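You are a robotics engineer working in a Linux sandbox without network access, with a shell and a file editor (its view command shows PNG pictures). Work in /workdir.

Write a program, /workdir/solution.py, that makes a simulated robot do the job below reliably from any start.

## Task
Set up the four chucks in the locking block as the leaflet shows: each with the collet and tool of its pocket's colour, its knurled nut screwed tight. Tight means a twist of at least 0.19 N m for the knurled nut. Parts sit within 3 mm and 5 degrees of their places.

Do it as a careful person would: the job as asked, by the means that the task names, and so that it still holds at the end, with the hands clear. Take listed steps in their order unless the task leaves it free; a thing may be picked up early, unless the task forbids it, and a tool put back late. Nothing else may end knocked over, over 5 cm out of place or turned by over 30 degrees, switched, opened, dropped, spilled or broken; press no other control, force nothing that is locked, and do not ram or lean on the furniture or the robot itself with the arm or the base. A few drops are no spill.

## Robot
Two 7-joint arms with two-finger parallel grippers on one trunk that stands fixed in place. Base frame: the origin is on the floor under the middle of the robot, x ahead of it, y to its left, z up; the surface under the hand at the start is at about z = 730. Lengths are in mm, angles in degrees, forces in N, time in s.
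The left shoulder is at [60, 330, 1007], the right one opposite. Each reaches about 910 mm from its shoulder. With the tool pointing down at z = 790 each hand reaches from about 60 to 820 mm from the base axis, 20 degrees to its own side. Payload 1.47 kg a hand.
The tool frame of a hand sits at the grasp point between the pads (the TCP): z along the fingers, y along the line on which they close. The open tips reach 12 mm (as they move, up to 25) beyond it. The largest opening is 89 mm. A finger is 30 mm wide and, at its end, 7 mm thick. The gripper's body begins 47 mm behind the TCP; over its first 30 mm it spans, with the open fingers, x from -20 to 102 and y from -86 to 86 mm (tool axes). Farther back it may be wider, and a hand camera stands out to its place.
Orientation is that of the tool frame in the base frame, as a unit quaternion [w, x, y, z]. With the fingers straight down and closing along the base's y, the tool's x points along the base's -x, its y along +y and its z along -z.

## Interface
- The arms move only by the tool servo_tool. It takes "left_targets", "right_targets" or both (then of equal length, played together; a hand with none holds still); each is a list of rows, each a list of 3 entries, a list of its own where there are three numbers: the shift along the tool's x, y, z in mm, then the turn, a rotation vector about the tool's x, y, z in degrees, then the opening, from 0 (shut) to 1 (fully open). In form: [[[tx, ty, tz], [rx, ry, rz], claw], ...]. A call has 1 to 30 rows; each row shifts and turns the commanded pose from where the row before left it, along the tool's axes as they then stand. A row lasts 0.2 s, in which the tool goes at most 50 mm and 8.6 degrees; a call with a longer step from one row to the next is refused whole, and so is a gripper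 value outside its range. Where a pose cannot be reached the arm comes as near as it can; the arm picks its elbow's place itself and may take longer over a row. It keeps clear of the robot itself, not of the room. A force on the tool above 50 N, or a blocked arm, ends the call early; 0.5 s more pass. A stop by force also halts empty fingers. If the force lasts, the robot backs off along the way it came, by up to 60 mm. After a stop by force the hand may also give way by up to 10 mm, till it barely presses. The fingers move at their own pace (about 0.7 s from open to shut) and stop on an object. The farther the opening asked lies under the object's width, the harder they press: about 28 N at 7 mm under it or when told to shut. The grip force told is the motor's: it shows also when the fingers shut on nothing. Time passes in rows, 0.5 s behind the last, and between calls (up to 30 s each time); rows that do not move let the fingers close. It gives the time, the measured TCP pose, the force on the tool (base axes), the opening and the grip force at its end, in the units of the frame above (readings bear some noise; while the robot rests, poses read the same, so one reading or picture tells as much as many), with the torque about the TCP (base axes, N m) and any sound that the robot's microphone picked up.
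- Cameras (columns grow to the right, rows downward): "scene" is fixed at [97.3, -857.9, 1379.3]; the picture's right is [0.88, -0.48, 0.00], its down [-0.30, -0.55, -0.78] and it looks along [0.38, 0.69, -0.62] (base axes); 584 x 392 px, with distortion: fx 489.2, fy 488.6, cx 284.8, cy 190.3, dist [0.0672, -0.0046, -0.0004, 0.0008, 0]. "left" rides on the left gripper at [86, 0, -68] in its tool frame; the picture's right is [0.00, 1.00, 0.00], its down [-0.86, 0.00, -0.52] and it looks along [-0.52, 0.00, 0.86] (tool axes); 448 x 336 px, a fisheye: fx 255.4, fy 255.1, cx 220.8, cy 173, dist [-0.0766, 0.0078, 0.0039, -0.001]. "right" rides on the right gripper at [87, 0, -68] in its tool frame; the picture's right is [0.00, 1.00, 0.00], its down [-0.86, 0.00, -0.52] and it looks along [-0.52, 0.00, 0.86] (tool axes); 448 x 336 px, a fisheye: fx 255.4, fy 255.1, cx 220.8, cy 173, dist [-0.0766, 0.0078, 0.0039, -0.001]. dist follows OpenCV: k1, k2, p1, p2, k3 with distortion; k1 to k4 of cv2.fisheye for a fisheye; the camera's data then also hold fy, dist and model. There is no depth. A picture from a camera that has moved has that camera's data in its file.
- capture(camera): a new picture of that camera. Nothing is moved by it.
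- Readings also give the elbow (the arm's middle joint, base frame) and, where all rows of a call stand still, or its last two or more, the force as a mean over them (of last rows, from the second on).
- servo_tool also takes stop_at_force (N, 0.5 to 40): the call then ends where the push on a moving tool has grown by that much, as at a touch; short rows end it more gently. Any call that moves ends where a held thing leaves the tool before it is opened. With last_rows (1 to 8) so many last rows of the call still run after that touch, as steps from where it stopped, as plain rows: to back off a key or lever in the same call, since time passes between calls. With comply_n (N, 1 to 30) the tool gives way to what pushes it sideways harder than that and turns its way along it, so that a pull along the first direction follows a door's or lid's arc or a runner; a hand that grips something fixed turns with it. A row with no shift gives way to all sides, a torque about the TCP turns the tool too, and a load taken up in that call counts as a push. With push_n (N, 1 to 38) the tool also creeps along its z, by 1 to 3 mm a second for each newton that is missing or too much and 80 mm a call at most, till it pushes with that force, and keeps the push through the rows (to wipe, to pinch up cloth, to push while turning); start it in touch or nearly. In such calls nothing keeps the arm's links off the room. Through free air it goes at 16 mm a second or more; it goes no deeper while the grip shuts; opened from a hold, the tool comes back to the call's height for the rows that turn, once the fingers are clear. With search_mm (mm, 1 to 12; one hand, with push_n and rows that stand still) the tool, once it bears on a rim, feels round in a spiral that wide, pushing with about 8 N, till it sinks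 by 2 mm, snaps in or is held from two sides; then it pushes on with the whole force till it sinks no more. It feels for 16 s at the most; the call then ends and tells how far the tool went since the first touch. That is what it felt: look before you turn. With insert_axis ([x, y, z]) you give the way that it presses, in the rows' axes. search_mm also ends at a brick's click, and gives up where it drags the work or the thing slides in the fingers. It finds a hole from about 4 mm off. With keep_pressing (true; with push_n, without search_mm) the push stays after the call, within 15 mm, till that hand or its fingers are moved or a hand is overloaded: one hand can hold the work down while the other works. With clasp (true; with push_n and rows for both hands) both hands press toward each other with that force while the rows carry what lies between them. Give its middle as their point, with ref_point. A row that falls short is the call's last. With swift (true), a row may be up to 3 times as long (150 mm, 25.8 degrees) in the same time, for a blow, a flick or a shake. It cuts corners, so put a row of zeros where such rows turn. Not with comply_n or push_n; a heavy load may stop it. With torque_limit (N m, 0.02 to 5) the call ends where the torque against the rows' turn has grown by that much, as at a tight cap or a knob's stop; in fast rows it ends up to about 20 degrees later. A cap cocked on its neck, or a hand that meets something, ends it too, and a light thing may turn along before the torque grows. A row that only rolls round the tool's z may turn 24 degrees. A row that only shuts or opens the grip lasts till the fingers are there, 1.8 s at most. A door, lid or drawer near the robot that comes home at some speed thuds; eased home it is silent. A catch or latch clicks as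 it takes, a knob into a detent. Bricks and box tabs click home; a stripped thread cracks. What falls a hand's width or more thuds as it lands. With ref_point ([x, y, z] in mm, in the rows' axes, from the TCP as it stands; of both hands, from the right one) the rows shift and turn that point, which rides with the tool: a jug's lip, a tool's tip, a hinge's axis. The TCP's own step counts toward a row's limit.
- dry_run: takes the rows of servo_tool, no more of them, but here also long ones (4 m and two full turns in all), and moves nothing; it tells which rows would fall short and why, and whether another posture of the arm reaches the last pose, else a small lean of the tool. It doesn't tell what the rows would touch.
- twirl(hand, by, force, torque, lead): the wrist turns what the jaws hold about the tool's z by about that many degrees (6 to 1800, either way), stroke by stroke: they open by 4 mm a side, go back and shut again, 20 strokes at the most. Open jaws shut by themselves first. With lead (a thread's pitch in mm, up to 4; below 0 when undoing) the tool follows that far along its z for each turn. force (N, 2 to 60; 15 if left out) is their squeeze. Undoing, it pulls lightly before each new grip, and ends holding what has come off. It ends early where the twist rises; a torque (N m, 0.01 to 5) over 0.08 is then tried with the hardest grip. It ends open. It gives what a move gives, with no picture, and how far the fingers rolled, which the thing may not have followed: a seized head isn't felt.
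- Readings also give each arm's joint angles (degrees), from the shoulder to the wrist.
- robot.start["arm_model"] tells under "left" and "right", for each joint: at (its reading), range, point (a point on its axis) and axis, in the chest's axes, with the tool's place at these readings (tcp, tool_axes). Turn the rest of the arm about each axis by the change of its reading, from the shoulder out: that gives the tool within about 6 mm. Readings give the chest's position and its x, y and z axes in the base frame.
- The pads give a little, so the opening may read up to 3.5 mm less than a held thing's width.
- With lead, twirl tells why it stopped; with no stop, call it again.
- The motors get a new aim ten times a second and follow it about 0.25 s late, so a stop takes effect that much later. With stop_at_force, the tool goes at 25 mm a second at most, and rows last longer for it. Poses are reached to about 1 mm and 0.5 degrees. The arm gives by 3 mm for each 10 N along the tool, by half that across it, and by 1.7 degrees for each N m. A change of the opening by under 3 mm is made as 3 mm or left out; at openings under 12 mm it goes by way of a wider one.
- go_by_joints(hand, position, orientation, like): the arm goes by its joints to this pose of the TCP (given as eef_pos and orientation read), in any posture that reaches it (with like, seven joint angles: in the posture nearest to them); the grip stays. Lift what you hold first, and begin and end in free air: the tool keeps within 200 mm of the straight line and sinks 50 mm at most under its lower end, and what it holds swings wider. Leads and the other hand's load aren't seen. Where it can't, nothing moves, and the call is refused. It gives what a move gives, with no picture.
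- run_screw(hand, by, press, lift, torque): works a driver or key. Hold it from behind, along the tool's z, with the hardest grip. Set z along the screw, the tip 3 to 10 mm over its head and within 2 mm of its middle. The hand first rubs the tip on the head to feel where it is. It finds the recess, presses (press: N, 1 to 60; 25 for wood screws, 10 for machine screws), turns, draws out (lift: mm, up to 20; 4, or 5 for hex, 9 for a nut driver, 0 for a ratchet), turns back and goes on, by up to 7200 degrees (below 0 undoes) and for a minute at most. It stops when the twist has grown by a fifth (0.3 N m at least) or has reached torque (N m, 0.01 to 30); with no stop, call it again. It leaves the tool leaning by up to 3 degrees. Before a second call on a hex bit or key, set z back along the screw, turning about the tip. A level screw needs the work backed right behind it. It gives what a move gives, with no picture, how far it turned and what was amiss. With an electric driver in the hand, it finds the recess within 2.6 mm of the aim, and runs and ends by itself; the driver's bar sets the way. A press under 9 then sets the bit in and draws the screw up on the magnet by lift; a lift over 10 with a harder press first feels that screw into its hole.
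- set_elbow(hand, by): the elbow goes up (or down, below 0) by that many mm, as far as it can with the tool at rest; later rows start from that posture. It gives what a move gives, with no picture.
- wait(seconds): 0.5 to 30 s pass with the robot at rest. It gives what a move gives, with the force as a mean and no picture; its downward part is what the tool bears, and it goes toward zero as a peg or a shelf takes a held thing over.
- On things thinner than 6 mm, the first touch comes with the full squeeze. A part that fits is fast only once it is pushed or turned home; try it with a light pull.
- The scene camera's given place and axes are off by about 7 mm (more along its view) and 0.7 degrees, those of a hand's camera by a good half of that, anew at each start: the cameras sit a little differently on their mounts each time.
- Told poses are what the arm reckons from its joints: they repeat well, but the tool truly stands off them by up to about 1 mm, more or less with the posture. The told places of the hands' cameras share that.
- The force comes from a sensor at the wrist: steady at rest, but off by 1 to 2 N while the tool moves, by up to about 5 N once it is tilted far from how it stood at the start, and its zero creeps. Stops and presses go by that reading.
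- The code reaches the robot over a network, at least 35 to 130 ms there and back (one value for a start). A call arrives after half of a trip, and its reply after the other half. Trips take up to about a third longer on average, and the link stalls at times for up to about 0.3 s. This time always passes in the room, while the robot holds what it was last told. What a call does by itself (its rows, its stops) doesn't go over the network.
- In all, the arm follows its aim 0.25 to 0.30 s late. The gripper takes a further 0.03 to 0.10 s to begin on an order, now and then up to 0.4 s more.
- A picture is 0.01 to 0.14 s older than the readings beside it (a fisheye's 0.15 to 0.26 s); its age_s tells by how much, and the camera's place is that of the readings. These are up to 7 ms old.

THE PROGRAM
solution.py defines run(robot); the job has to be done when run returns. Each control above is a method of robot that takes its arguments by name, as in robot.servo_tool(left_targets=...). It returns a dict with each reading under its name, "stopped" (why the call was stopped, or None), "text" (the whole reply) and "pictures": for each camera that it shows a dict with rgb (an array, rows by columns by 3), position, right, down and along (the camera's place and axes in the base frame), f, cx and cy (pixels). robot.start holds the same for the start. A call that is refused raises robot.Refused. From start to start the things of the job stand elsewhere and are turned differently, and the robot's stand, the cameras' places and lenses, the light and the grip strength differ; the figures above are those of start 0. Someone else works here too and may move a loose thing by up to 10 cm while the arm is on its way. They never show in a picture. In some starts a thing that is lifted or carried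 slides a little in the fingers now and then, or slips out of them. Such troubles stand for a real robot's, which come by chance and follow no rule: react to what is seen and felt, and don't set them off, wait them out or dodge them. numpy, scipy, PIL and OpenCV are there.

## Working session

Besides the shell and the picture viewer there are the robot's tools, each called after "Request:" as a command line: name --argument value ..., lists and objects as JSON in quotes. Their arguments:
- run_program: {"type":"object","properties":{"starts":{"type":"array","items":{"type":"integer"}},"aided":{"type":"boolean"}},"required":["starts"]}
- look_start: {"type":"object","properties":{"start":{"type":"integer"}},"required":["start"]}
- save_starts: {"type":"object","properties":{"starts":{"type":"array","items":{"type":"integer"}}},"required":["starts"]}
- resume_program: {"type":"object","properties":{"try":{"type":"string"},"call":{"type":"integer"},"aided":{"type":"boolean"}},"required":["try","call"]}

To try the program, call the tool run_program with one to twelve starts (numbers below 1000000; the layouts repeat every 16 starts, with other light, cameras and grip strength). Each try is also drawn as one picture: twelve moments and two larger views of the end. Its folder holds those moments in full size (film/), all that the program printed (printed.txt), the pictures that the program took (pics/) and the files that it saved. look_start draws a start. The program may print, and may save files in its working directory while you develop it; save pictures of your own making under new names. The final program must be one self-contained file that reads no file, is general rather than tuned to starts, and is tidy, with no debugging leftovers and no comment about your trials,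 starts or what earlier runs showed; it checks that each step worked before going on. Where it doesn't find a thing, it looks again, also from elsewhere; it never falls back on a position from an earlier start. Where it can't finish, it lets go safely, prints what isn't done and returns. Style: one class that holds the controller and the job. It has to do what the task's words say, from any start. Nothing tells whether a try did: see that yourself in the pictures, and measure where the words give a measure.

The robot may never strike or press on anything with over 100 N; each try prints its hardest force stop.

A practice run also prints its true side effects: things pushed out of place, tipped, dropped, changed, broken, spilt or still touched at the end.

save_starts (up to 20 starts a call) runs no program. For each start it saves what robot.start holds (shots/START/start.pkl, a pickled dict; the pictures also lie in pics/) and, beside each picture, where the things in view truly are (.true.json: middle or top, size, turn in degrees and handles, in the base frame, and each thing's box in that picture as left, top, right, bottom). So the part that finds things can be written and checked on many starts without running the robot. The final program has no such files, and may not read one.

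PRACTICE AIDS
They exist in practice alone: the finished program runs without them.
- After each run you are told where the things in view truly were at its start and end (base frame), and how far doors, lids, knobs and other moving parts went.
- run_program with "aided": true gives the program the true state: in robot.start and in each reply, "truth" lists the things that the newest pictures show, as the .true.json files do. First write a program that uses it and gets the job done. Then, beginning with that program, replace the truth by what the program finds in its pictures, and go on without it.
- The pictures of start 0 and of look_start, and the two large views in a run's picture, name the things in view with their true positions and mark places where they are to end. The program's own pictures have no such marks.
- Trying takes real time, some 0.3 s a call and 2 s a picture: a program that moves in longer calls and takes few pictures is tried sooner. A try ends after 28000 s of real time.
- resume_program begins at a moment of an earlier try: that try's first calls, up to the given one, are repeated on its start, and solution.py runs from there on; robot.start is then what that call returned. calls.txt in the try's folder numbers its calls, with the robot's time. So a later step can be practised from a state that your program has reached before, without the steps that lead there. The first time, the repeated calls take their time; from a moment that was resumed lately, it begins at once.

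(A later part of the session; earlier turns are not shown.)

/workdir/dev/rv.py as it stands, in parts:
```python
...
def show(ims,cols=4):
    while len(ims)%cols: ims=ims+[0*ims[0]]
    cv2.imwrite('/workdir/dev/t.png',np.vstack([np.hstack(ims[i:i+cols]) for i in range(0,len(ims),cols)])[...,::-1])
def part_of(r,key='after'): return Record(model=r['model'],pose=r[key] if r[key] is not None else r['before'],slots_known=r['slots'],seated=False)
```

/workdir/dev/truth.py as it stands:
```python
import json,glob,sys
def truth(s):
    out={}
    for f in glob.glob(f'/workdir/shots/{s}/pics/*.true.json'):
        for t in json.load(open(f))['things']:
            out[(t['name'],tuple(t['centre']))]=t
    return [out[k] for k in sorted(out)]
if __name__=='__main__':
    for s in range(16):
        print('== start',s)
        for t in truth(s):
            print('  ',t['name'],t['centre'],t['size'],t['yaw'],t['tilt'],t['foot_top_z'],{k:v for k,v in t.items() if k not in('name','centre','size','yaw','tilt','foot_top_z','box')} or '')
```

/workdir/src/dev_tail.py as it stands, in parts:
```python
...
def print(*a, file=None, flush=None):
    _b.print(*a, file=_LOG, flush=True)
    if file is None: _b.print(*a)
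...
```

```bash
cd /workdir/runs; for s in 100 103 101; do echo == $s; ls 025_start$s; ls 025_start$s/pics/*.png | wc -l; grep -n "left the\|STOP\|stopped" 025_start$s/calls.txt | head; head -5 025_start$s/calls.txt; done; ls 025_start100/film
```

```text
== 100
calls.txt
film
film.png
pics
printed.txt
solution.py
218
1 2.9 s go_by_joints
2 5.1 s go_by_joints
3 8.7 s go_by_joints
4 9.9 s wait
5 10.0 s capture
== 103
calls.txt
film
film.png
pics
printed.txt
solution.py
240
1 4.3 s go_by_joints
2 8.3 s go_by_joints
3 9.3 s wait
4 9.4 s capture
5 11.3 s go_by_joints
== 101
calls.txt
film
film.png
pics
printed.txt
solution.py
350
1 3.3 s go_by_joints
2 5.6 s go_by_joints
3 9.4 s go_by_joints
4 10.5 s wait
5 10.6 s capture
00_0s.png
01_50s.png
02_100s.png
03_191s.png
04_297s.png
05_454s.png
06_700s.png
07_865s.png
08_1064s.png
09_1312s.png
10_1616s.png
11_1981s.png
```

View /workdir/runs/025_start101/film.png

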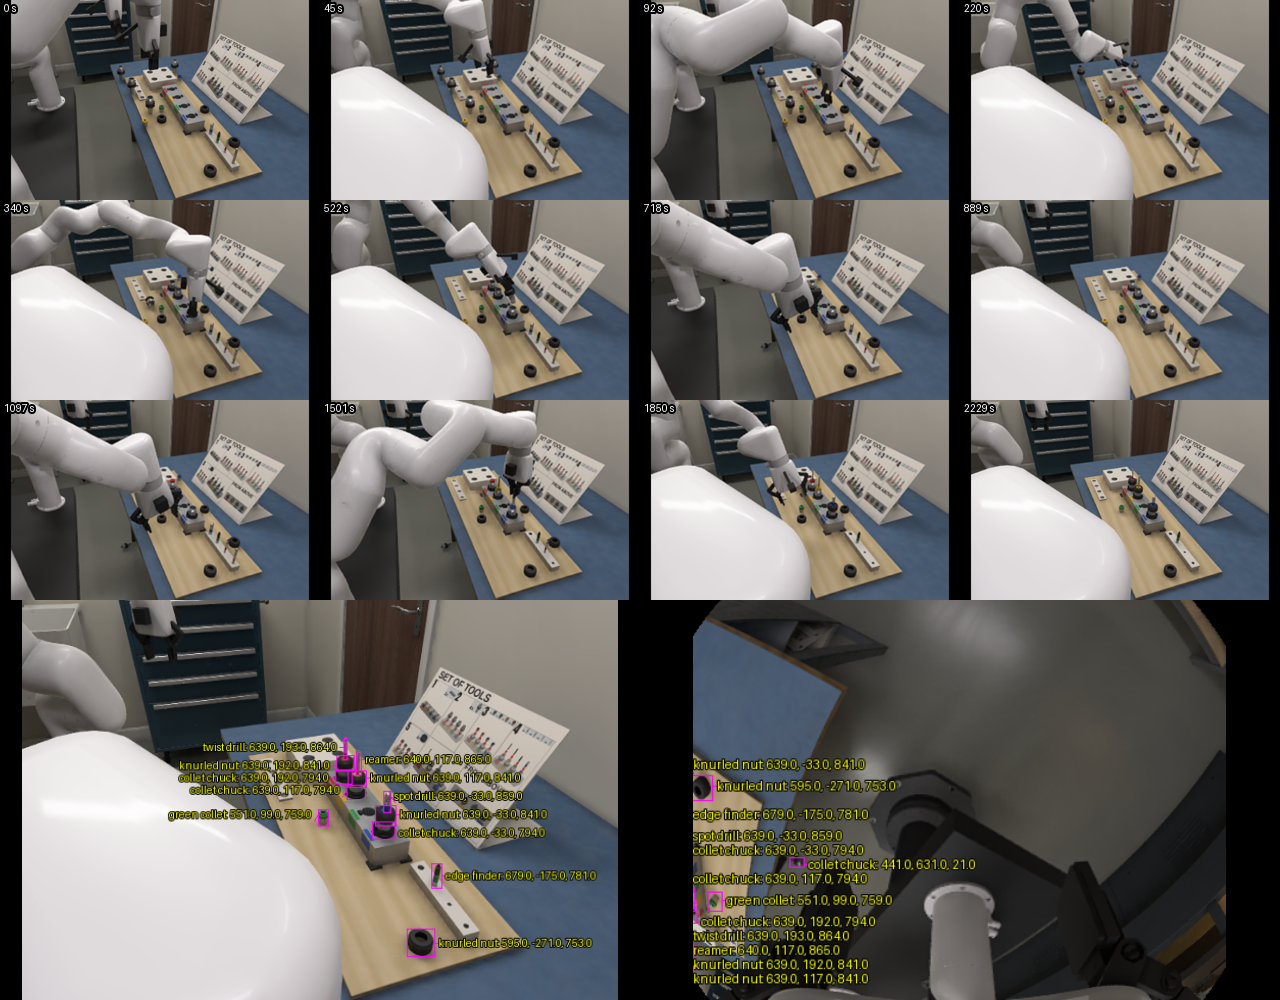

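```bash
cd /workdir/dev; cat > mo.py <<'E'
# mo.py run first last [step] : montage of the pictures taken between two calls
import sys,glob,os,cv2,numpy as np
d='/workdir/runs/'+sys.argv[1]; a,b=int(sys.argv[2]),int(sys.argv[3]); st=int(sys.argv[4]) if len(sys.argv)>4 else 1
L=[l.split() for l in open(d+'/calls.txt')]; caps=[(int(l[0]),float(l[1])) for l in L if l[-1]=='capture']
pics=[f for f in sorted(glob.glob(d+'/pics/*.png'),key=lambda f:int(os.path.basename(f).split('_')[0])) if not os.path.basename(f).startswith('000_')]
ims=[]
for (c,t),f in list(zip(caps[::-1],pics[::-1]))[::-1]:
    if a<=c<=b:
        im=cv2.resize(cv2.imread(f),(320,240),interpolation=cv2.INTER_AREA); cv2.putText(im,'#%d %.0fs %s'%(c,t,os.path.basename(f)[4:5]),(3,14),0,.5,(0,255,255),1); ims.append(im)
ims=ims[::st]; print(len(ims))
while len(ims)%6: ims.append(0*ims[0])
cv2.imwrite('/workdir/dev/t.png',np.vstack([np.hstack(ims[i:i+6]) for i in range(0,len(ims),6)]))
E
python mo.py 025_start101 95 290
```

```text
43
```

View /workdir/dev/t.png

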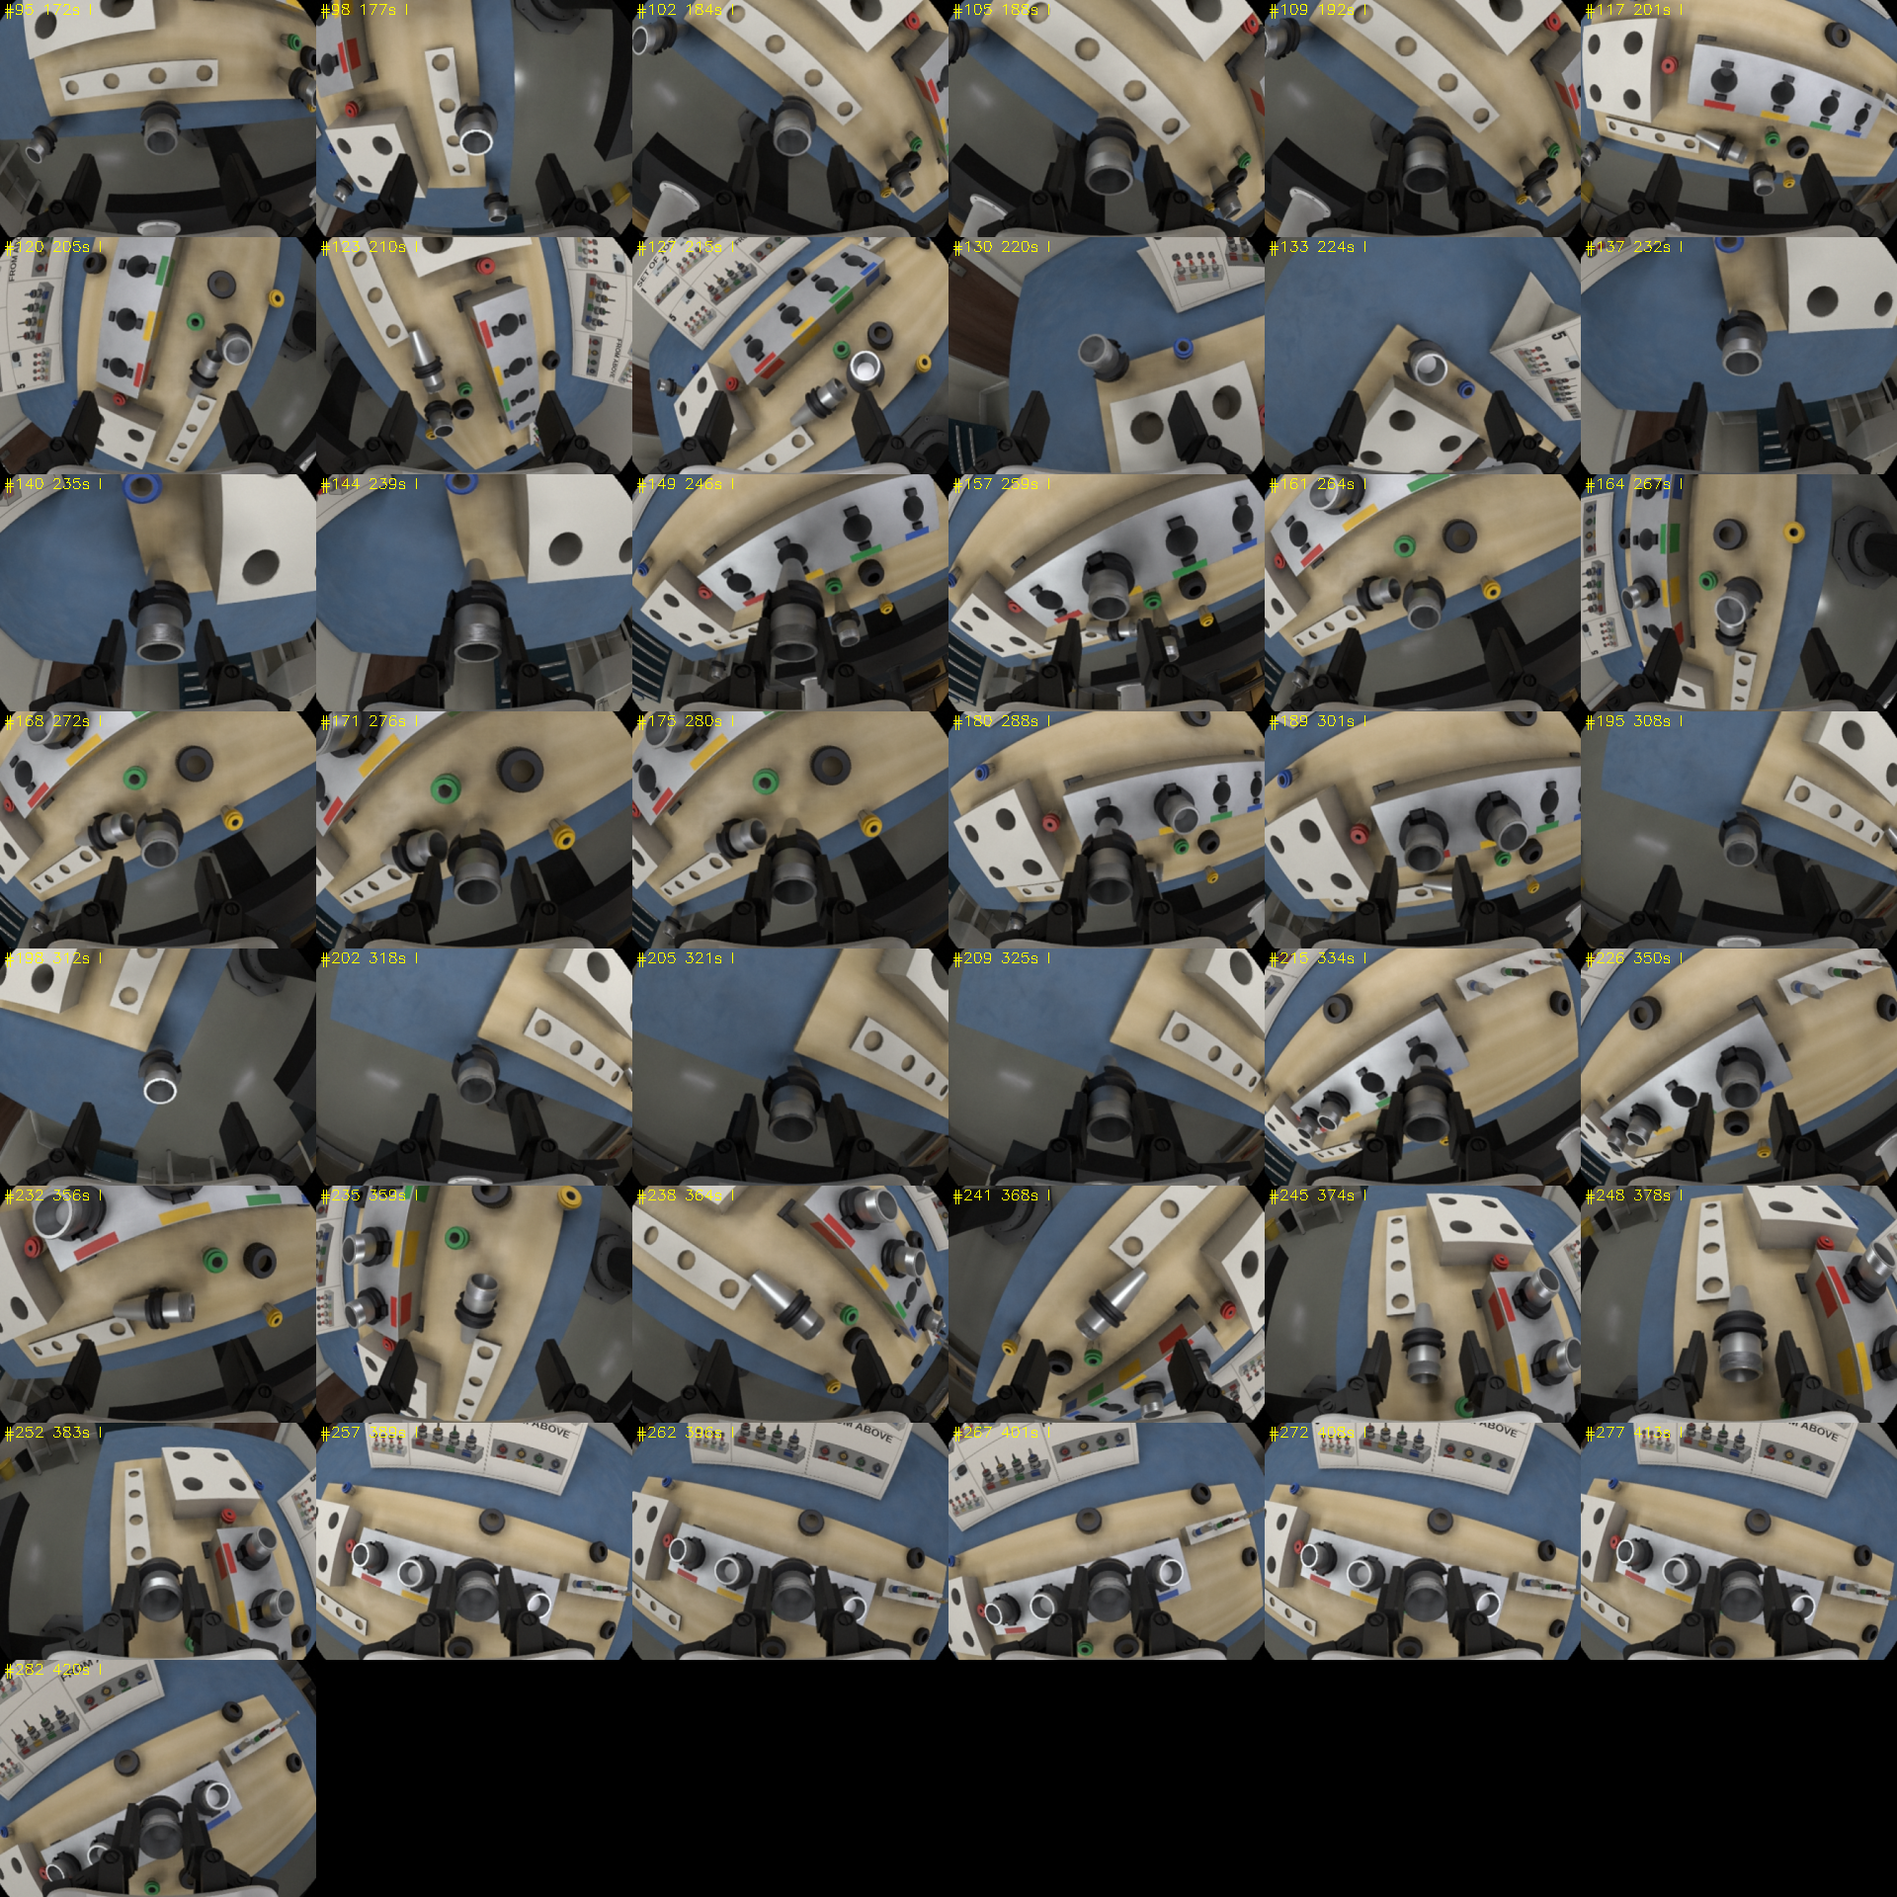

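```bash
cd /workdir/dev; python mo.py 025_start101 283 520
```

```text
45
```

View /workdir/dev/t.png

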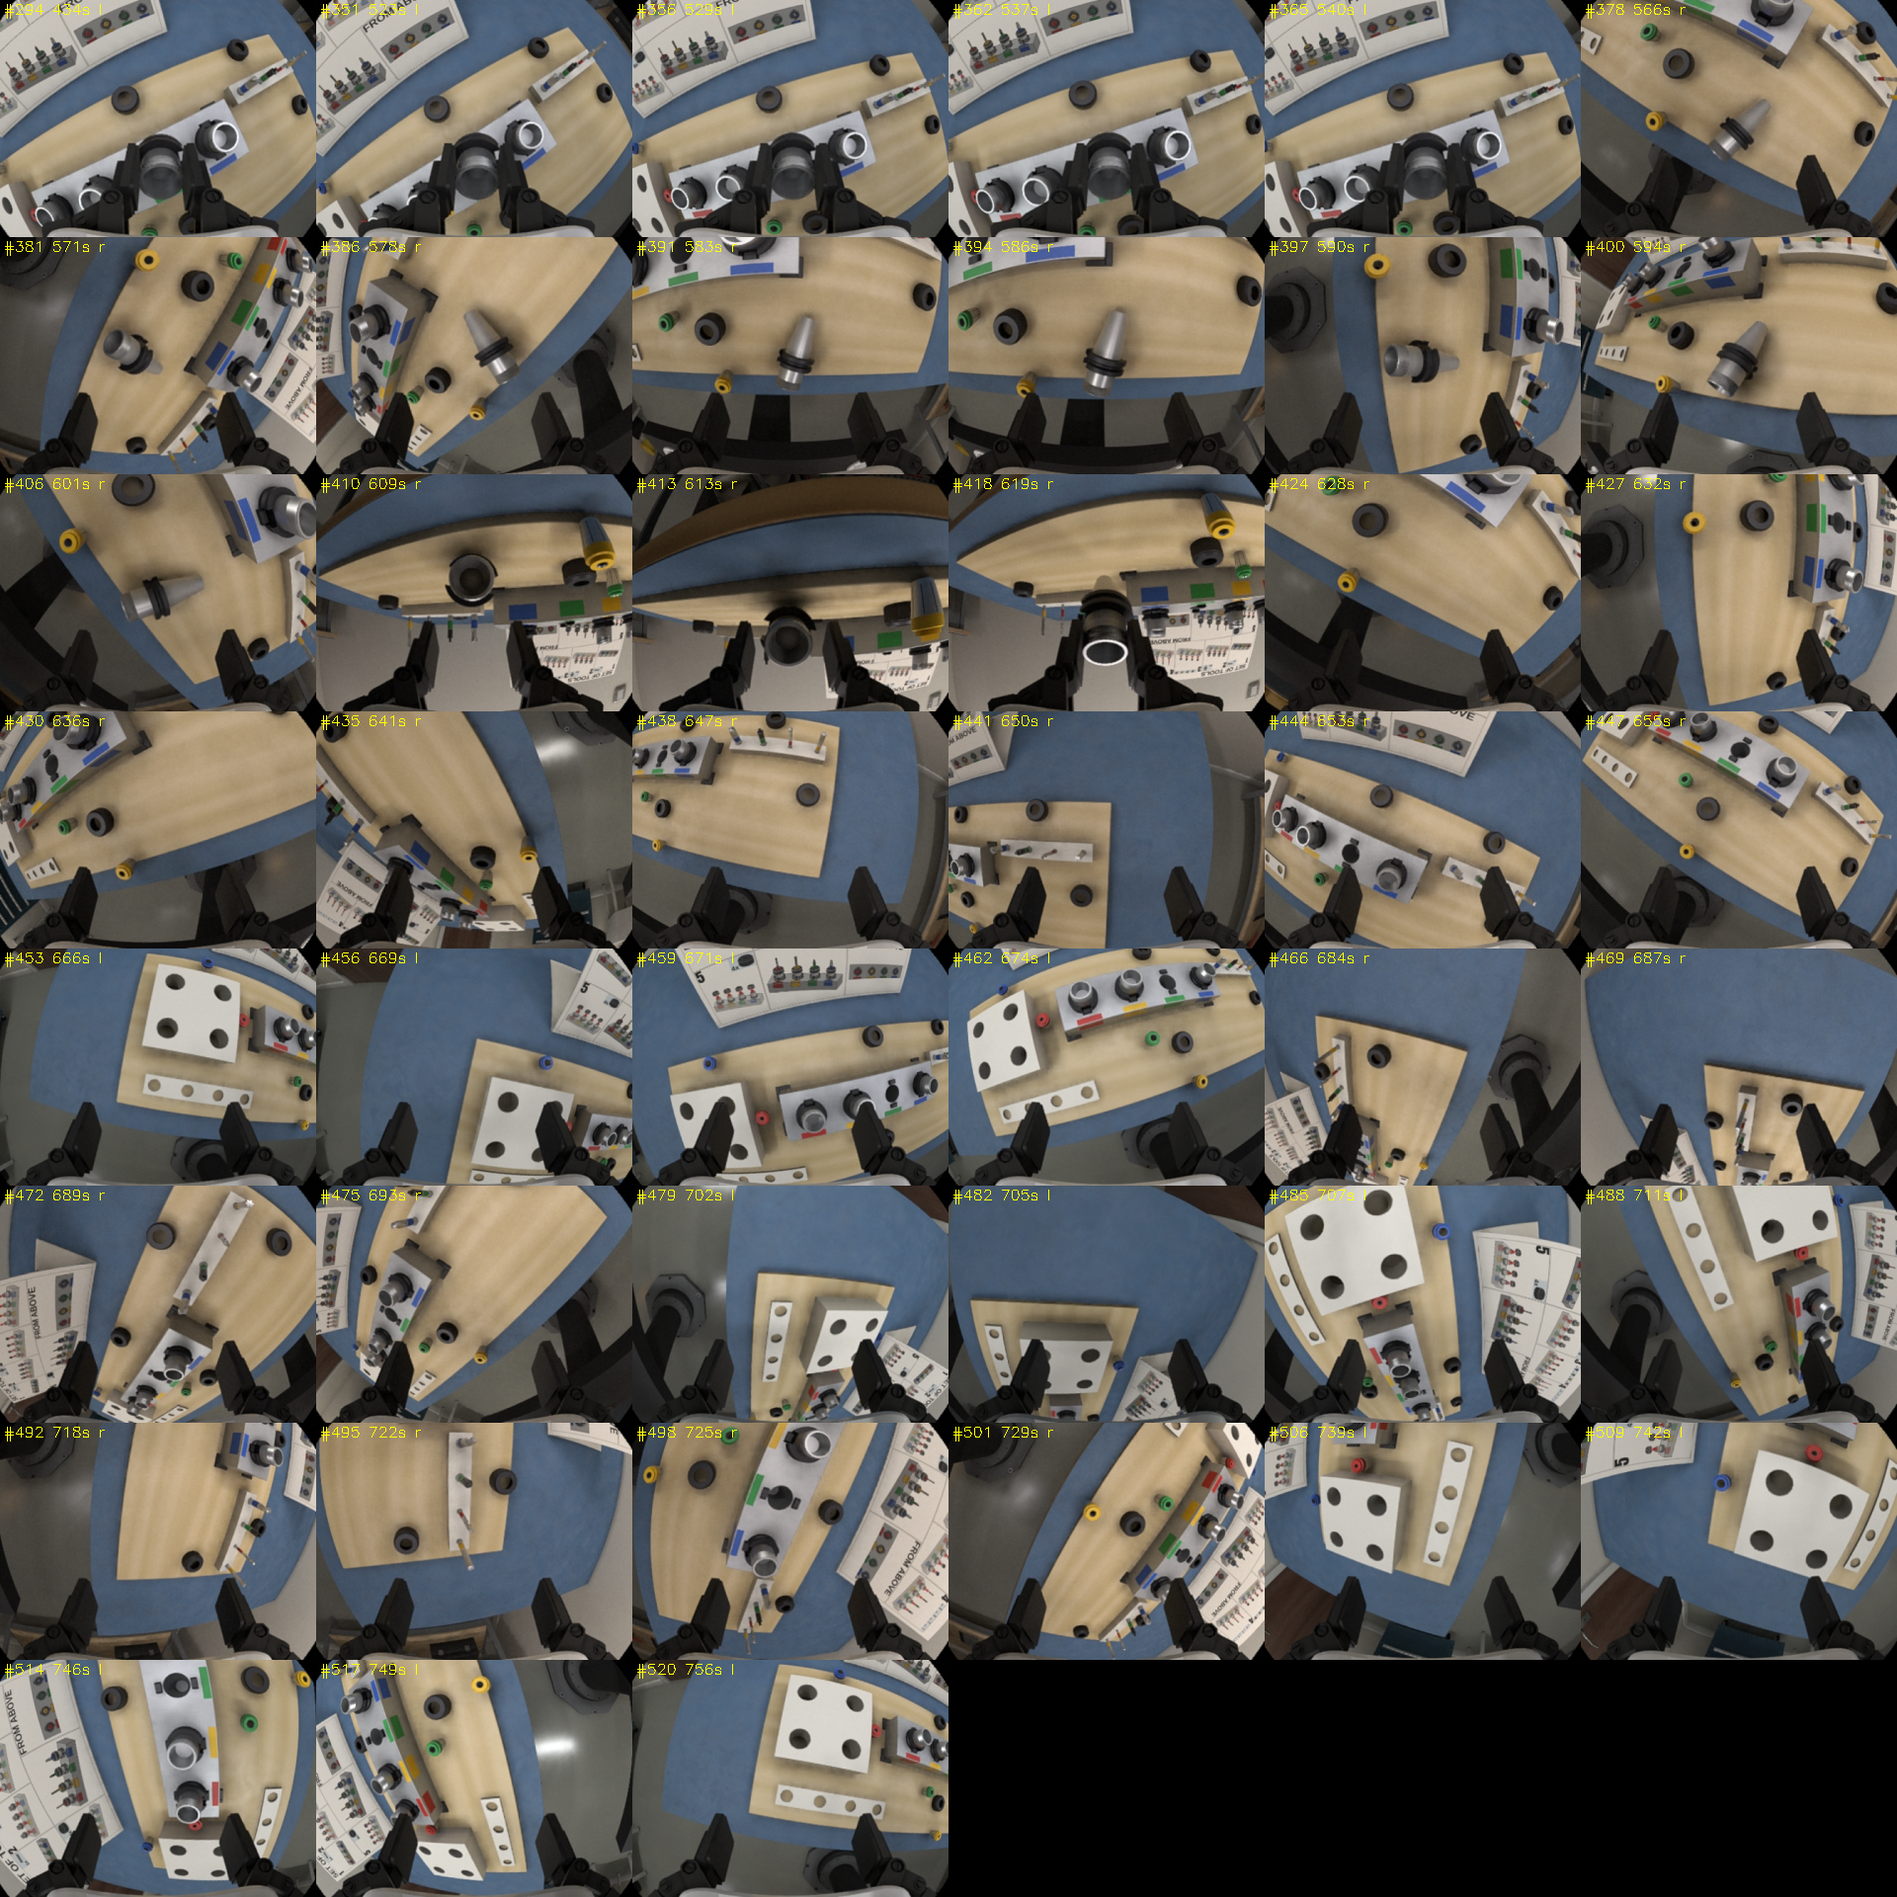

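```bash
cd /workdir/dev; python mo.py 025_start100 560 900 2; cp t.png t2.png; python mo.py 025_start103 830 1060 2
```

```text
32
20
```

View /workdir/dev/t2.png

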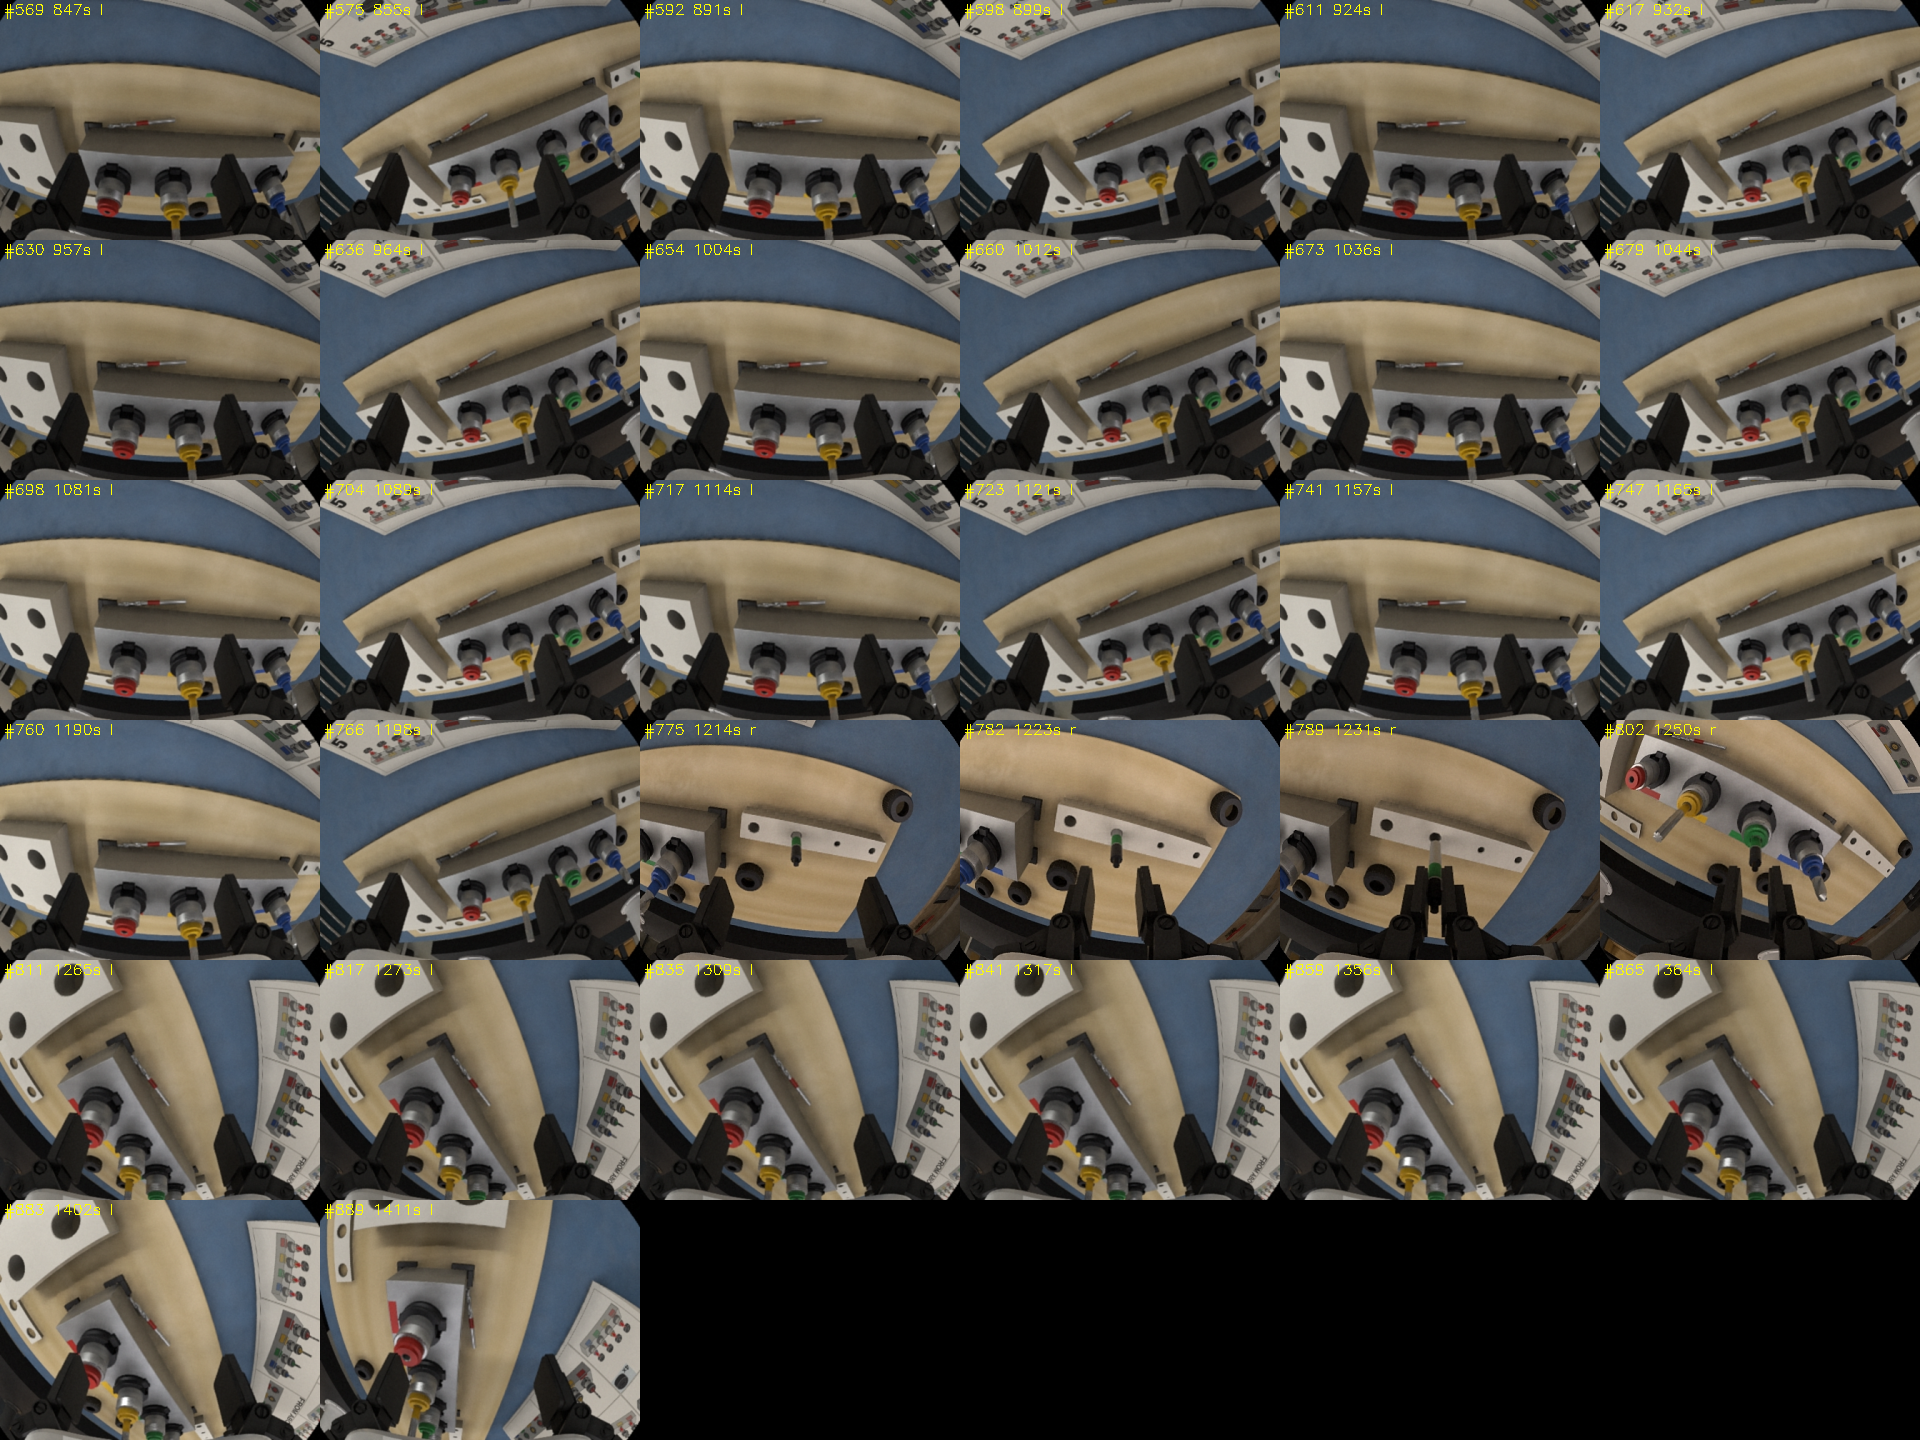

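View /workdir/dev/t.png

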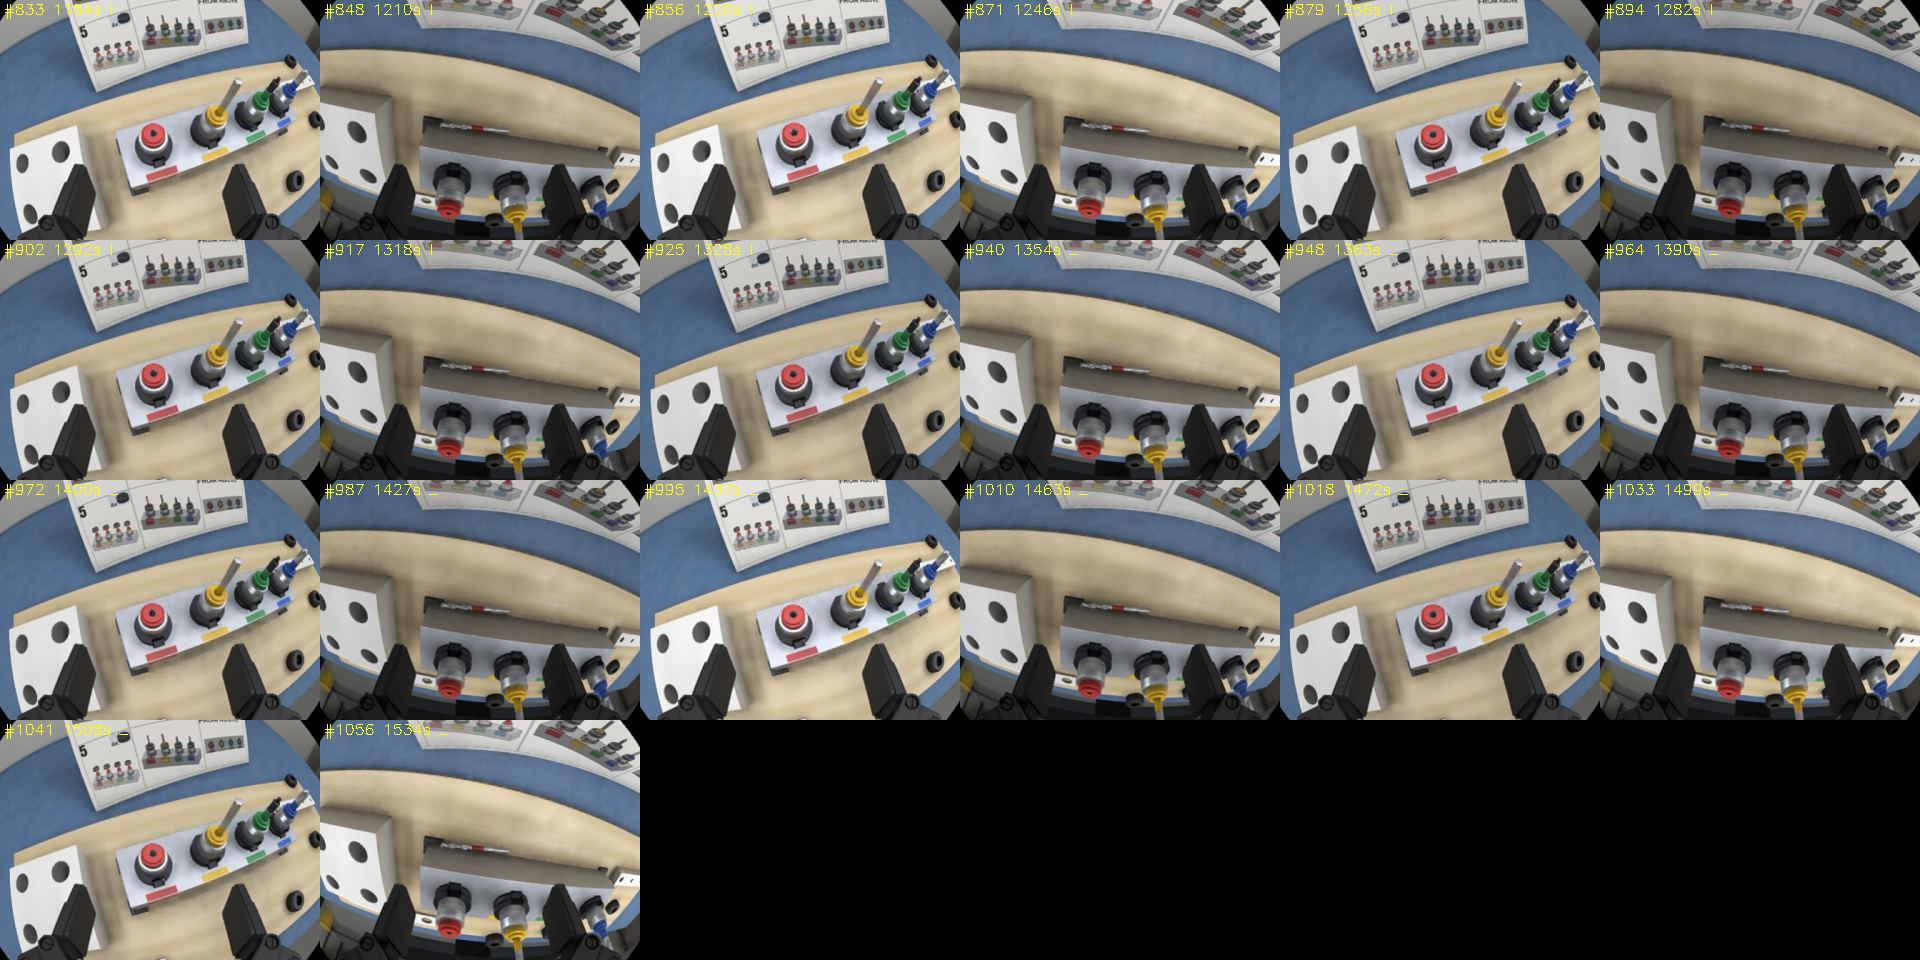

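```bash
cd /workdir/dev; sed -n '500,600p' ../runs/025_start100/calls.txt | tr '\n' ';' | sed 's/ s / /g'; cat n6.py; cat ds.py
```

```text
500 729.3 go_by_joints;501 730.7 servo_tool;502 731.9 wait;503 732.0 capture;504 734.0 go_by_joints;505 735.1 wait;506 735.3 capture;507 737.9 go_by_joints;508 739.0 wait;509 739.2 capture;510 741.9 go_by_joints;511 743.1 wait;512 743.2 capture;513 748.5 go_by_joints;514 749.4 servo_tool;515 750.8 servo_tool;516 752.1 servo_tool;517 752.9 servo_tool;518 756.8 servo_tool;519 759.5 servo_tool;520 761.5 servo_tool;521 762.8 go_by_joints;522 764.2 servo_tool;523 765.4 wait;524 765.5 capture;525 767.7 go_by_joints;526 768.9 wait;527 769.0 capture;528 771.6 go_by_joints;529 772.7 wait;530 772.9 capture;531 775.6 go_by_joints;532 776.8 wait;533 776.9 capture;534 782.5 go_by_joints;535 785.1 go_by_joints;536 787.8 go_by_joints;537 789.7 go_by_joints;538 791.8 servo_tool;539 792.6 servo_tool;540 796.3 servo_tool;541 799.3 servo_tool;542 801.5 servo_tool;543 804.3 go_by_joints;544 806.2 go_by_joints;545 808.6 go_by_joints;546 811.0 go_by_joints;547 812.1 wait;548 812.3 capture;549 815.8 go_by_joints;550 816.9 wait;551 817.0 capture;552 820.5 go_by_joints;553 821.6 wait;554 821.8 capture;555 824.5 go_by_joints;556 825.7 wait;557 825.8 capture;558 830.7 go_by_joints;559 831.8 servo_tool;560 833.2 servo_tool;561 834.5 servo_tool;562 835.3 servo_tool;563 839.0 servo_tool;564 841.0 servo_tool;565 843.1 servo_tool;566 844.4 go_by_joints;567 845.9 servo_tool;568 847.2 wait;569 847.4 capture;570 849.6 go_by_joints;571 850.7 wait;572 850.9 capture;573 853.8 go_by_joints;574 854.9 wait;575 855.1 capture;576 857.9 go_by_joints;577 859.0 wait;578 859.1 capture;579 864.8 go_by_joints;580 866.6 go_by_joints;581 869.3 go_by_joints;582 871.8 go_by_joints;583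 873.8 servo_tool;584 877.6 servo_tool;585 878.9 servo_tool;586 881.0 servo_tool;587 883.8 go_by_joints;588 885.7 go_by_joints;589 887.4 go_by_joints;590 889.8 go_by_joints;591 890.9 wait;592 891.1 capture;593 894.1 go_by_joints;594 895.2 wait;595 895.3 capture;596 898.1 go_by_joints;597 899.3 wait;598 899.4 capture;599 902.1 go_by_joints;600 903.2 wait;# coverage of the planner for dropped parts
from rv import *
import glob,time,collections
kind=sys.argv[1]; rnd=np.random.default_rng(int(sys.argv[2])); N=int(sys.argv[3]); runs=sorted(glob.glob('/workdir/runs/023*')); C=collections.Counter()
while sum(C.values())<N:
    d=rnd.choice(runs); J=Run(d,kind).J; J.failures=[]
    p=rnd.choice([p for p in J.parts if p.model[0]==kind]); yaw=rnd.uniform(0,360)
    tilt={'chuck':rnd.choice([100,76]),'collet':83,'tool':90,'nut':rnd.choice([90,180])}[kind]
    c=patch_of(p)+np.append(rnd.normal(size=2)*50,0)
    q=new_part(p.model,c,carried(turned('z',yaw)@turned('y',tilt),UP)); q.pose[2,3]-=height_over_fixtures(carried(q.pose,skin_of(p.model)))
    sk=carried(q.pose,skin_of(p.model)); low=sk[:,2].min()
    if not(abs(low)<0.5 or abs(low+12)<0.5) or any(coincide(q,o) for o in J.others(p)) or not table_map()[map_cells(sk)].all() or not all(J.could_be_at(x) for x in sk[::50]): continue
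    if fixture_map()[map_cells(sk.mean(0))]>low+1 or fixture_map()[map_cells(sk.mean(0))]<low-1: continue
    p.pose=q.pose; p.slots_known=kind=='chuck'; out=[]; res='loop'; at=centre_of(p).round(); t=time.time()
    J.parked={'right'}
    for o in sorted([o for o in J.parts if o.model[0]==kind],key=lambda o:J.urgency(o,[])):
        if o is p: break
        seats=J.final_seats(o); J.stack_up(o,seats[rnd.integers(len(seats))])
    for k in range(5):
        m=J.plan_for(p)
        if m is None:
            s=J.plan_nudge(p); res='nudge' if s else 'NONE'; break
        out.append('%s%s c%.0f s%d'%('' if m.part is p else 'clear ',m.hand[0],m.cost,m.slant))
        if m.seat.final: res='ok%d'%(k+1); break
        m.part.pose=m.seat.pose
    C[res]+=1
    if res[:2]!='ok' or k>2: print(d[-11:],'site',J.site['left'][:2,3].round(),p.model,'at',at,'axis',q.pose[:3,2].round(1),res,out,'%.0fs'%(time.time()-t),flush=True)
print(kind,dict(C))
# offline access to saved pictures
import sys,glob,json,pickle,re,numpy as np
sys.path.insert(0,'/workdir/dev')
from cam import load_pic
from truth import truth
import sol
from sol import *
np.set_printoptions(suppress=True,linewidth=200,precision=2)
def rundir(s): return f'/workdir/runs/012_start{s}' if s in (1,2,3,4) else f'/workdir/runs/013_start{s}'
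def start(s): return pickle.load(open(f'/workdir/shots/{s}/start.pkl','rb'))
CAL=pickle.load(open('/workdir/dev/cal16.pkl','rb'))
CAMT=np.eye(4); CAMT[:3,:3]=np.array([[0,1,0],[-0.857,0,-0.5155],[-0.5155,0,0.857]]).T; CAMT[:3,3]=[86.6,0,-68.5]
def site(s):
    v=CAL[s]; return pose([v[0],v[1],v[2]-54.4],[0,0,v[3]])
def views(s):
    v=CAL[s]; out=[]
    for h,hand in enumerate(('left','right')):
        for f in sorted(glob.glob(rundir(s)+f'/pics/*_{hand}.png')):
            w=make_view(hand,load_pic(f),0 if s in (1,2,3,4) and '000_' not in f else 88.8)
            c=v[9+6*h:15+6*h]; w.eye=inverse(site(s))@w.mount@pose(c[:3],c[3:])
            w.clear=clear_pixels(w,inverse(site(s))@w.mount@inverse(CAMT),3); w.file=f
            out.append(w)
    return out
TOOLN={'twist drill':0,'reamer':1,'edge finder':2,'spot drill':3}
def model_of(n):
    if n=='collet chuck': return ('chuck',None)
    if n=='knurled nut': return ('nut',None)
    if n in TOOLN: return ('tool',TOOLN[n])
    if n.endswith(' collet'): return ('collet',COLOURS.index(n.split()[0]))
def true_parts(s,S=None):
    out=[]; S=site(s) if S is None else S
    for t in truth(s):
        m=model_of(t['name'])
        if m is None: continue
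        T=inverse(S)@pose(np.array(t['centre'])-UP*length_of(m)/2,[0,0,t['yaw']+90])
        out.append(Record(model=m,pose=T,tilt=t['tilt'],centre=carried(inverse(S),t['centre']),t=t))
    return out
PAL=np.array([[255,0,0],[255,220,0],[0,200,0],[0,0,255],[0,0,0],[150,150,170],[70,110,150],[200,170,120],[255,255,255],[190,190,200],[120,100,80],[255,0,255]],np.uint8)
def raw_views(s):
    return [make_view(hand,load_pic(f),0 if s in (1,2,3,4) and '000_' not in f else 88.8) for hand in ('left','right') for f in sorted(glob.glob(rundir(s)+f'/pics/*_{hand}.png'))]
def setter(s): return ChuckSetter(Record(start=start(s)))
def compare(J,T,tag=''):
    used=set(); out=[]
    for t in T:
        c=[(np.linalg.norm(centre_of(p)-t.centre),i) for i,p in enumerate(J.parts) if p.model==t.model]
        if not c or min(c)[0]>25: out.append(f'{tag} MISSED {t.model} {t.centre.round()} tilt {t.tilt}'); continue
        i=min(c)[1]; used.add(i); p=J.parts[i]
        out.append((t,p,centre_of(p)-t.centre,angle_between(p.pose[:3,2],UP)))
    for i,p in enumerate(J.parts):
        if i not in used: out.append(f'{tag} EXTRA {p.model} {centre_of(p).round()} {getattr(p,"score",0)}')
    return out
def loaded(s):
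    J=setter(s); J.site,J.camera_error,J.leaflet,J.parts=pickle.load(open(f'/workdir/dev/det{s}.pkl','rb'))
    V=[J.read(v) for v in raw_views(s)]
    return J,V
def crop(v,im,c,half=40,size=160):
    u=project(v,c); d=np.linalg.norm(v.eye[:3,3]-c); k=half/d*255/(size/2)
    M=np.array([[k,0,u[0]-k*size/2],[0,k,u[1]-k*size/2]])
    return cv2.warpAffine(im,M,(size,size),flags=cv2.WARP_INVERSE_MAP|cv2.INTER_CUBIC),lambda p:(p-M[:,2])/k
def centre_of(part): return carried(part.pose, UP * length_of(part.model) / 2)
ChuckSetter.log=lambda *a:None
```

```bash
cd /workdir/runs; for f in 02[0-4]*/log.txt; do grep -H -B1 " nudge " $f | grep -v "^--" | cut -c1-200; done | head -50
```

```text
022_start4/log.txt-#865 t1269 found yellow tool: [ 183. -325.   -9.] err [-0.3  0.  -0.9] tilt 88.3/90 0.51 581 682
022_start4/log.txt:#865 t1269 nudge yellow tool: right -134.1 [ 171.4 -306.5   13.9] [ 189.4 -337.7   13.9] [-0.5  0.9  0. ]
```

Request:
save_starts --starts '[100,101,103]'

```text
shots/100: start.pkl, pics/000_scene.true.json, pics/000_right.true.json, pics/000_left.true.json
shots/101: start.pkl, pics/000_scene.true.json, pics/000_right.true.json, pics/000_left.true.json
shots/103: start.pkl, pics/000_scene.true.json, pics/000_right.true.json, pics/000_left.true.json
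```

```bash
cd /workdir/dev; python mo.py 025_start100 425 512; cp t.png t2.png; python mo.py 025_start103 640 760
```

```text
21
27
```

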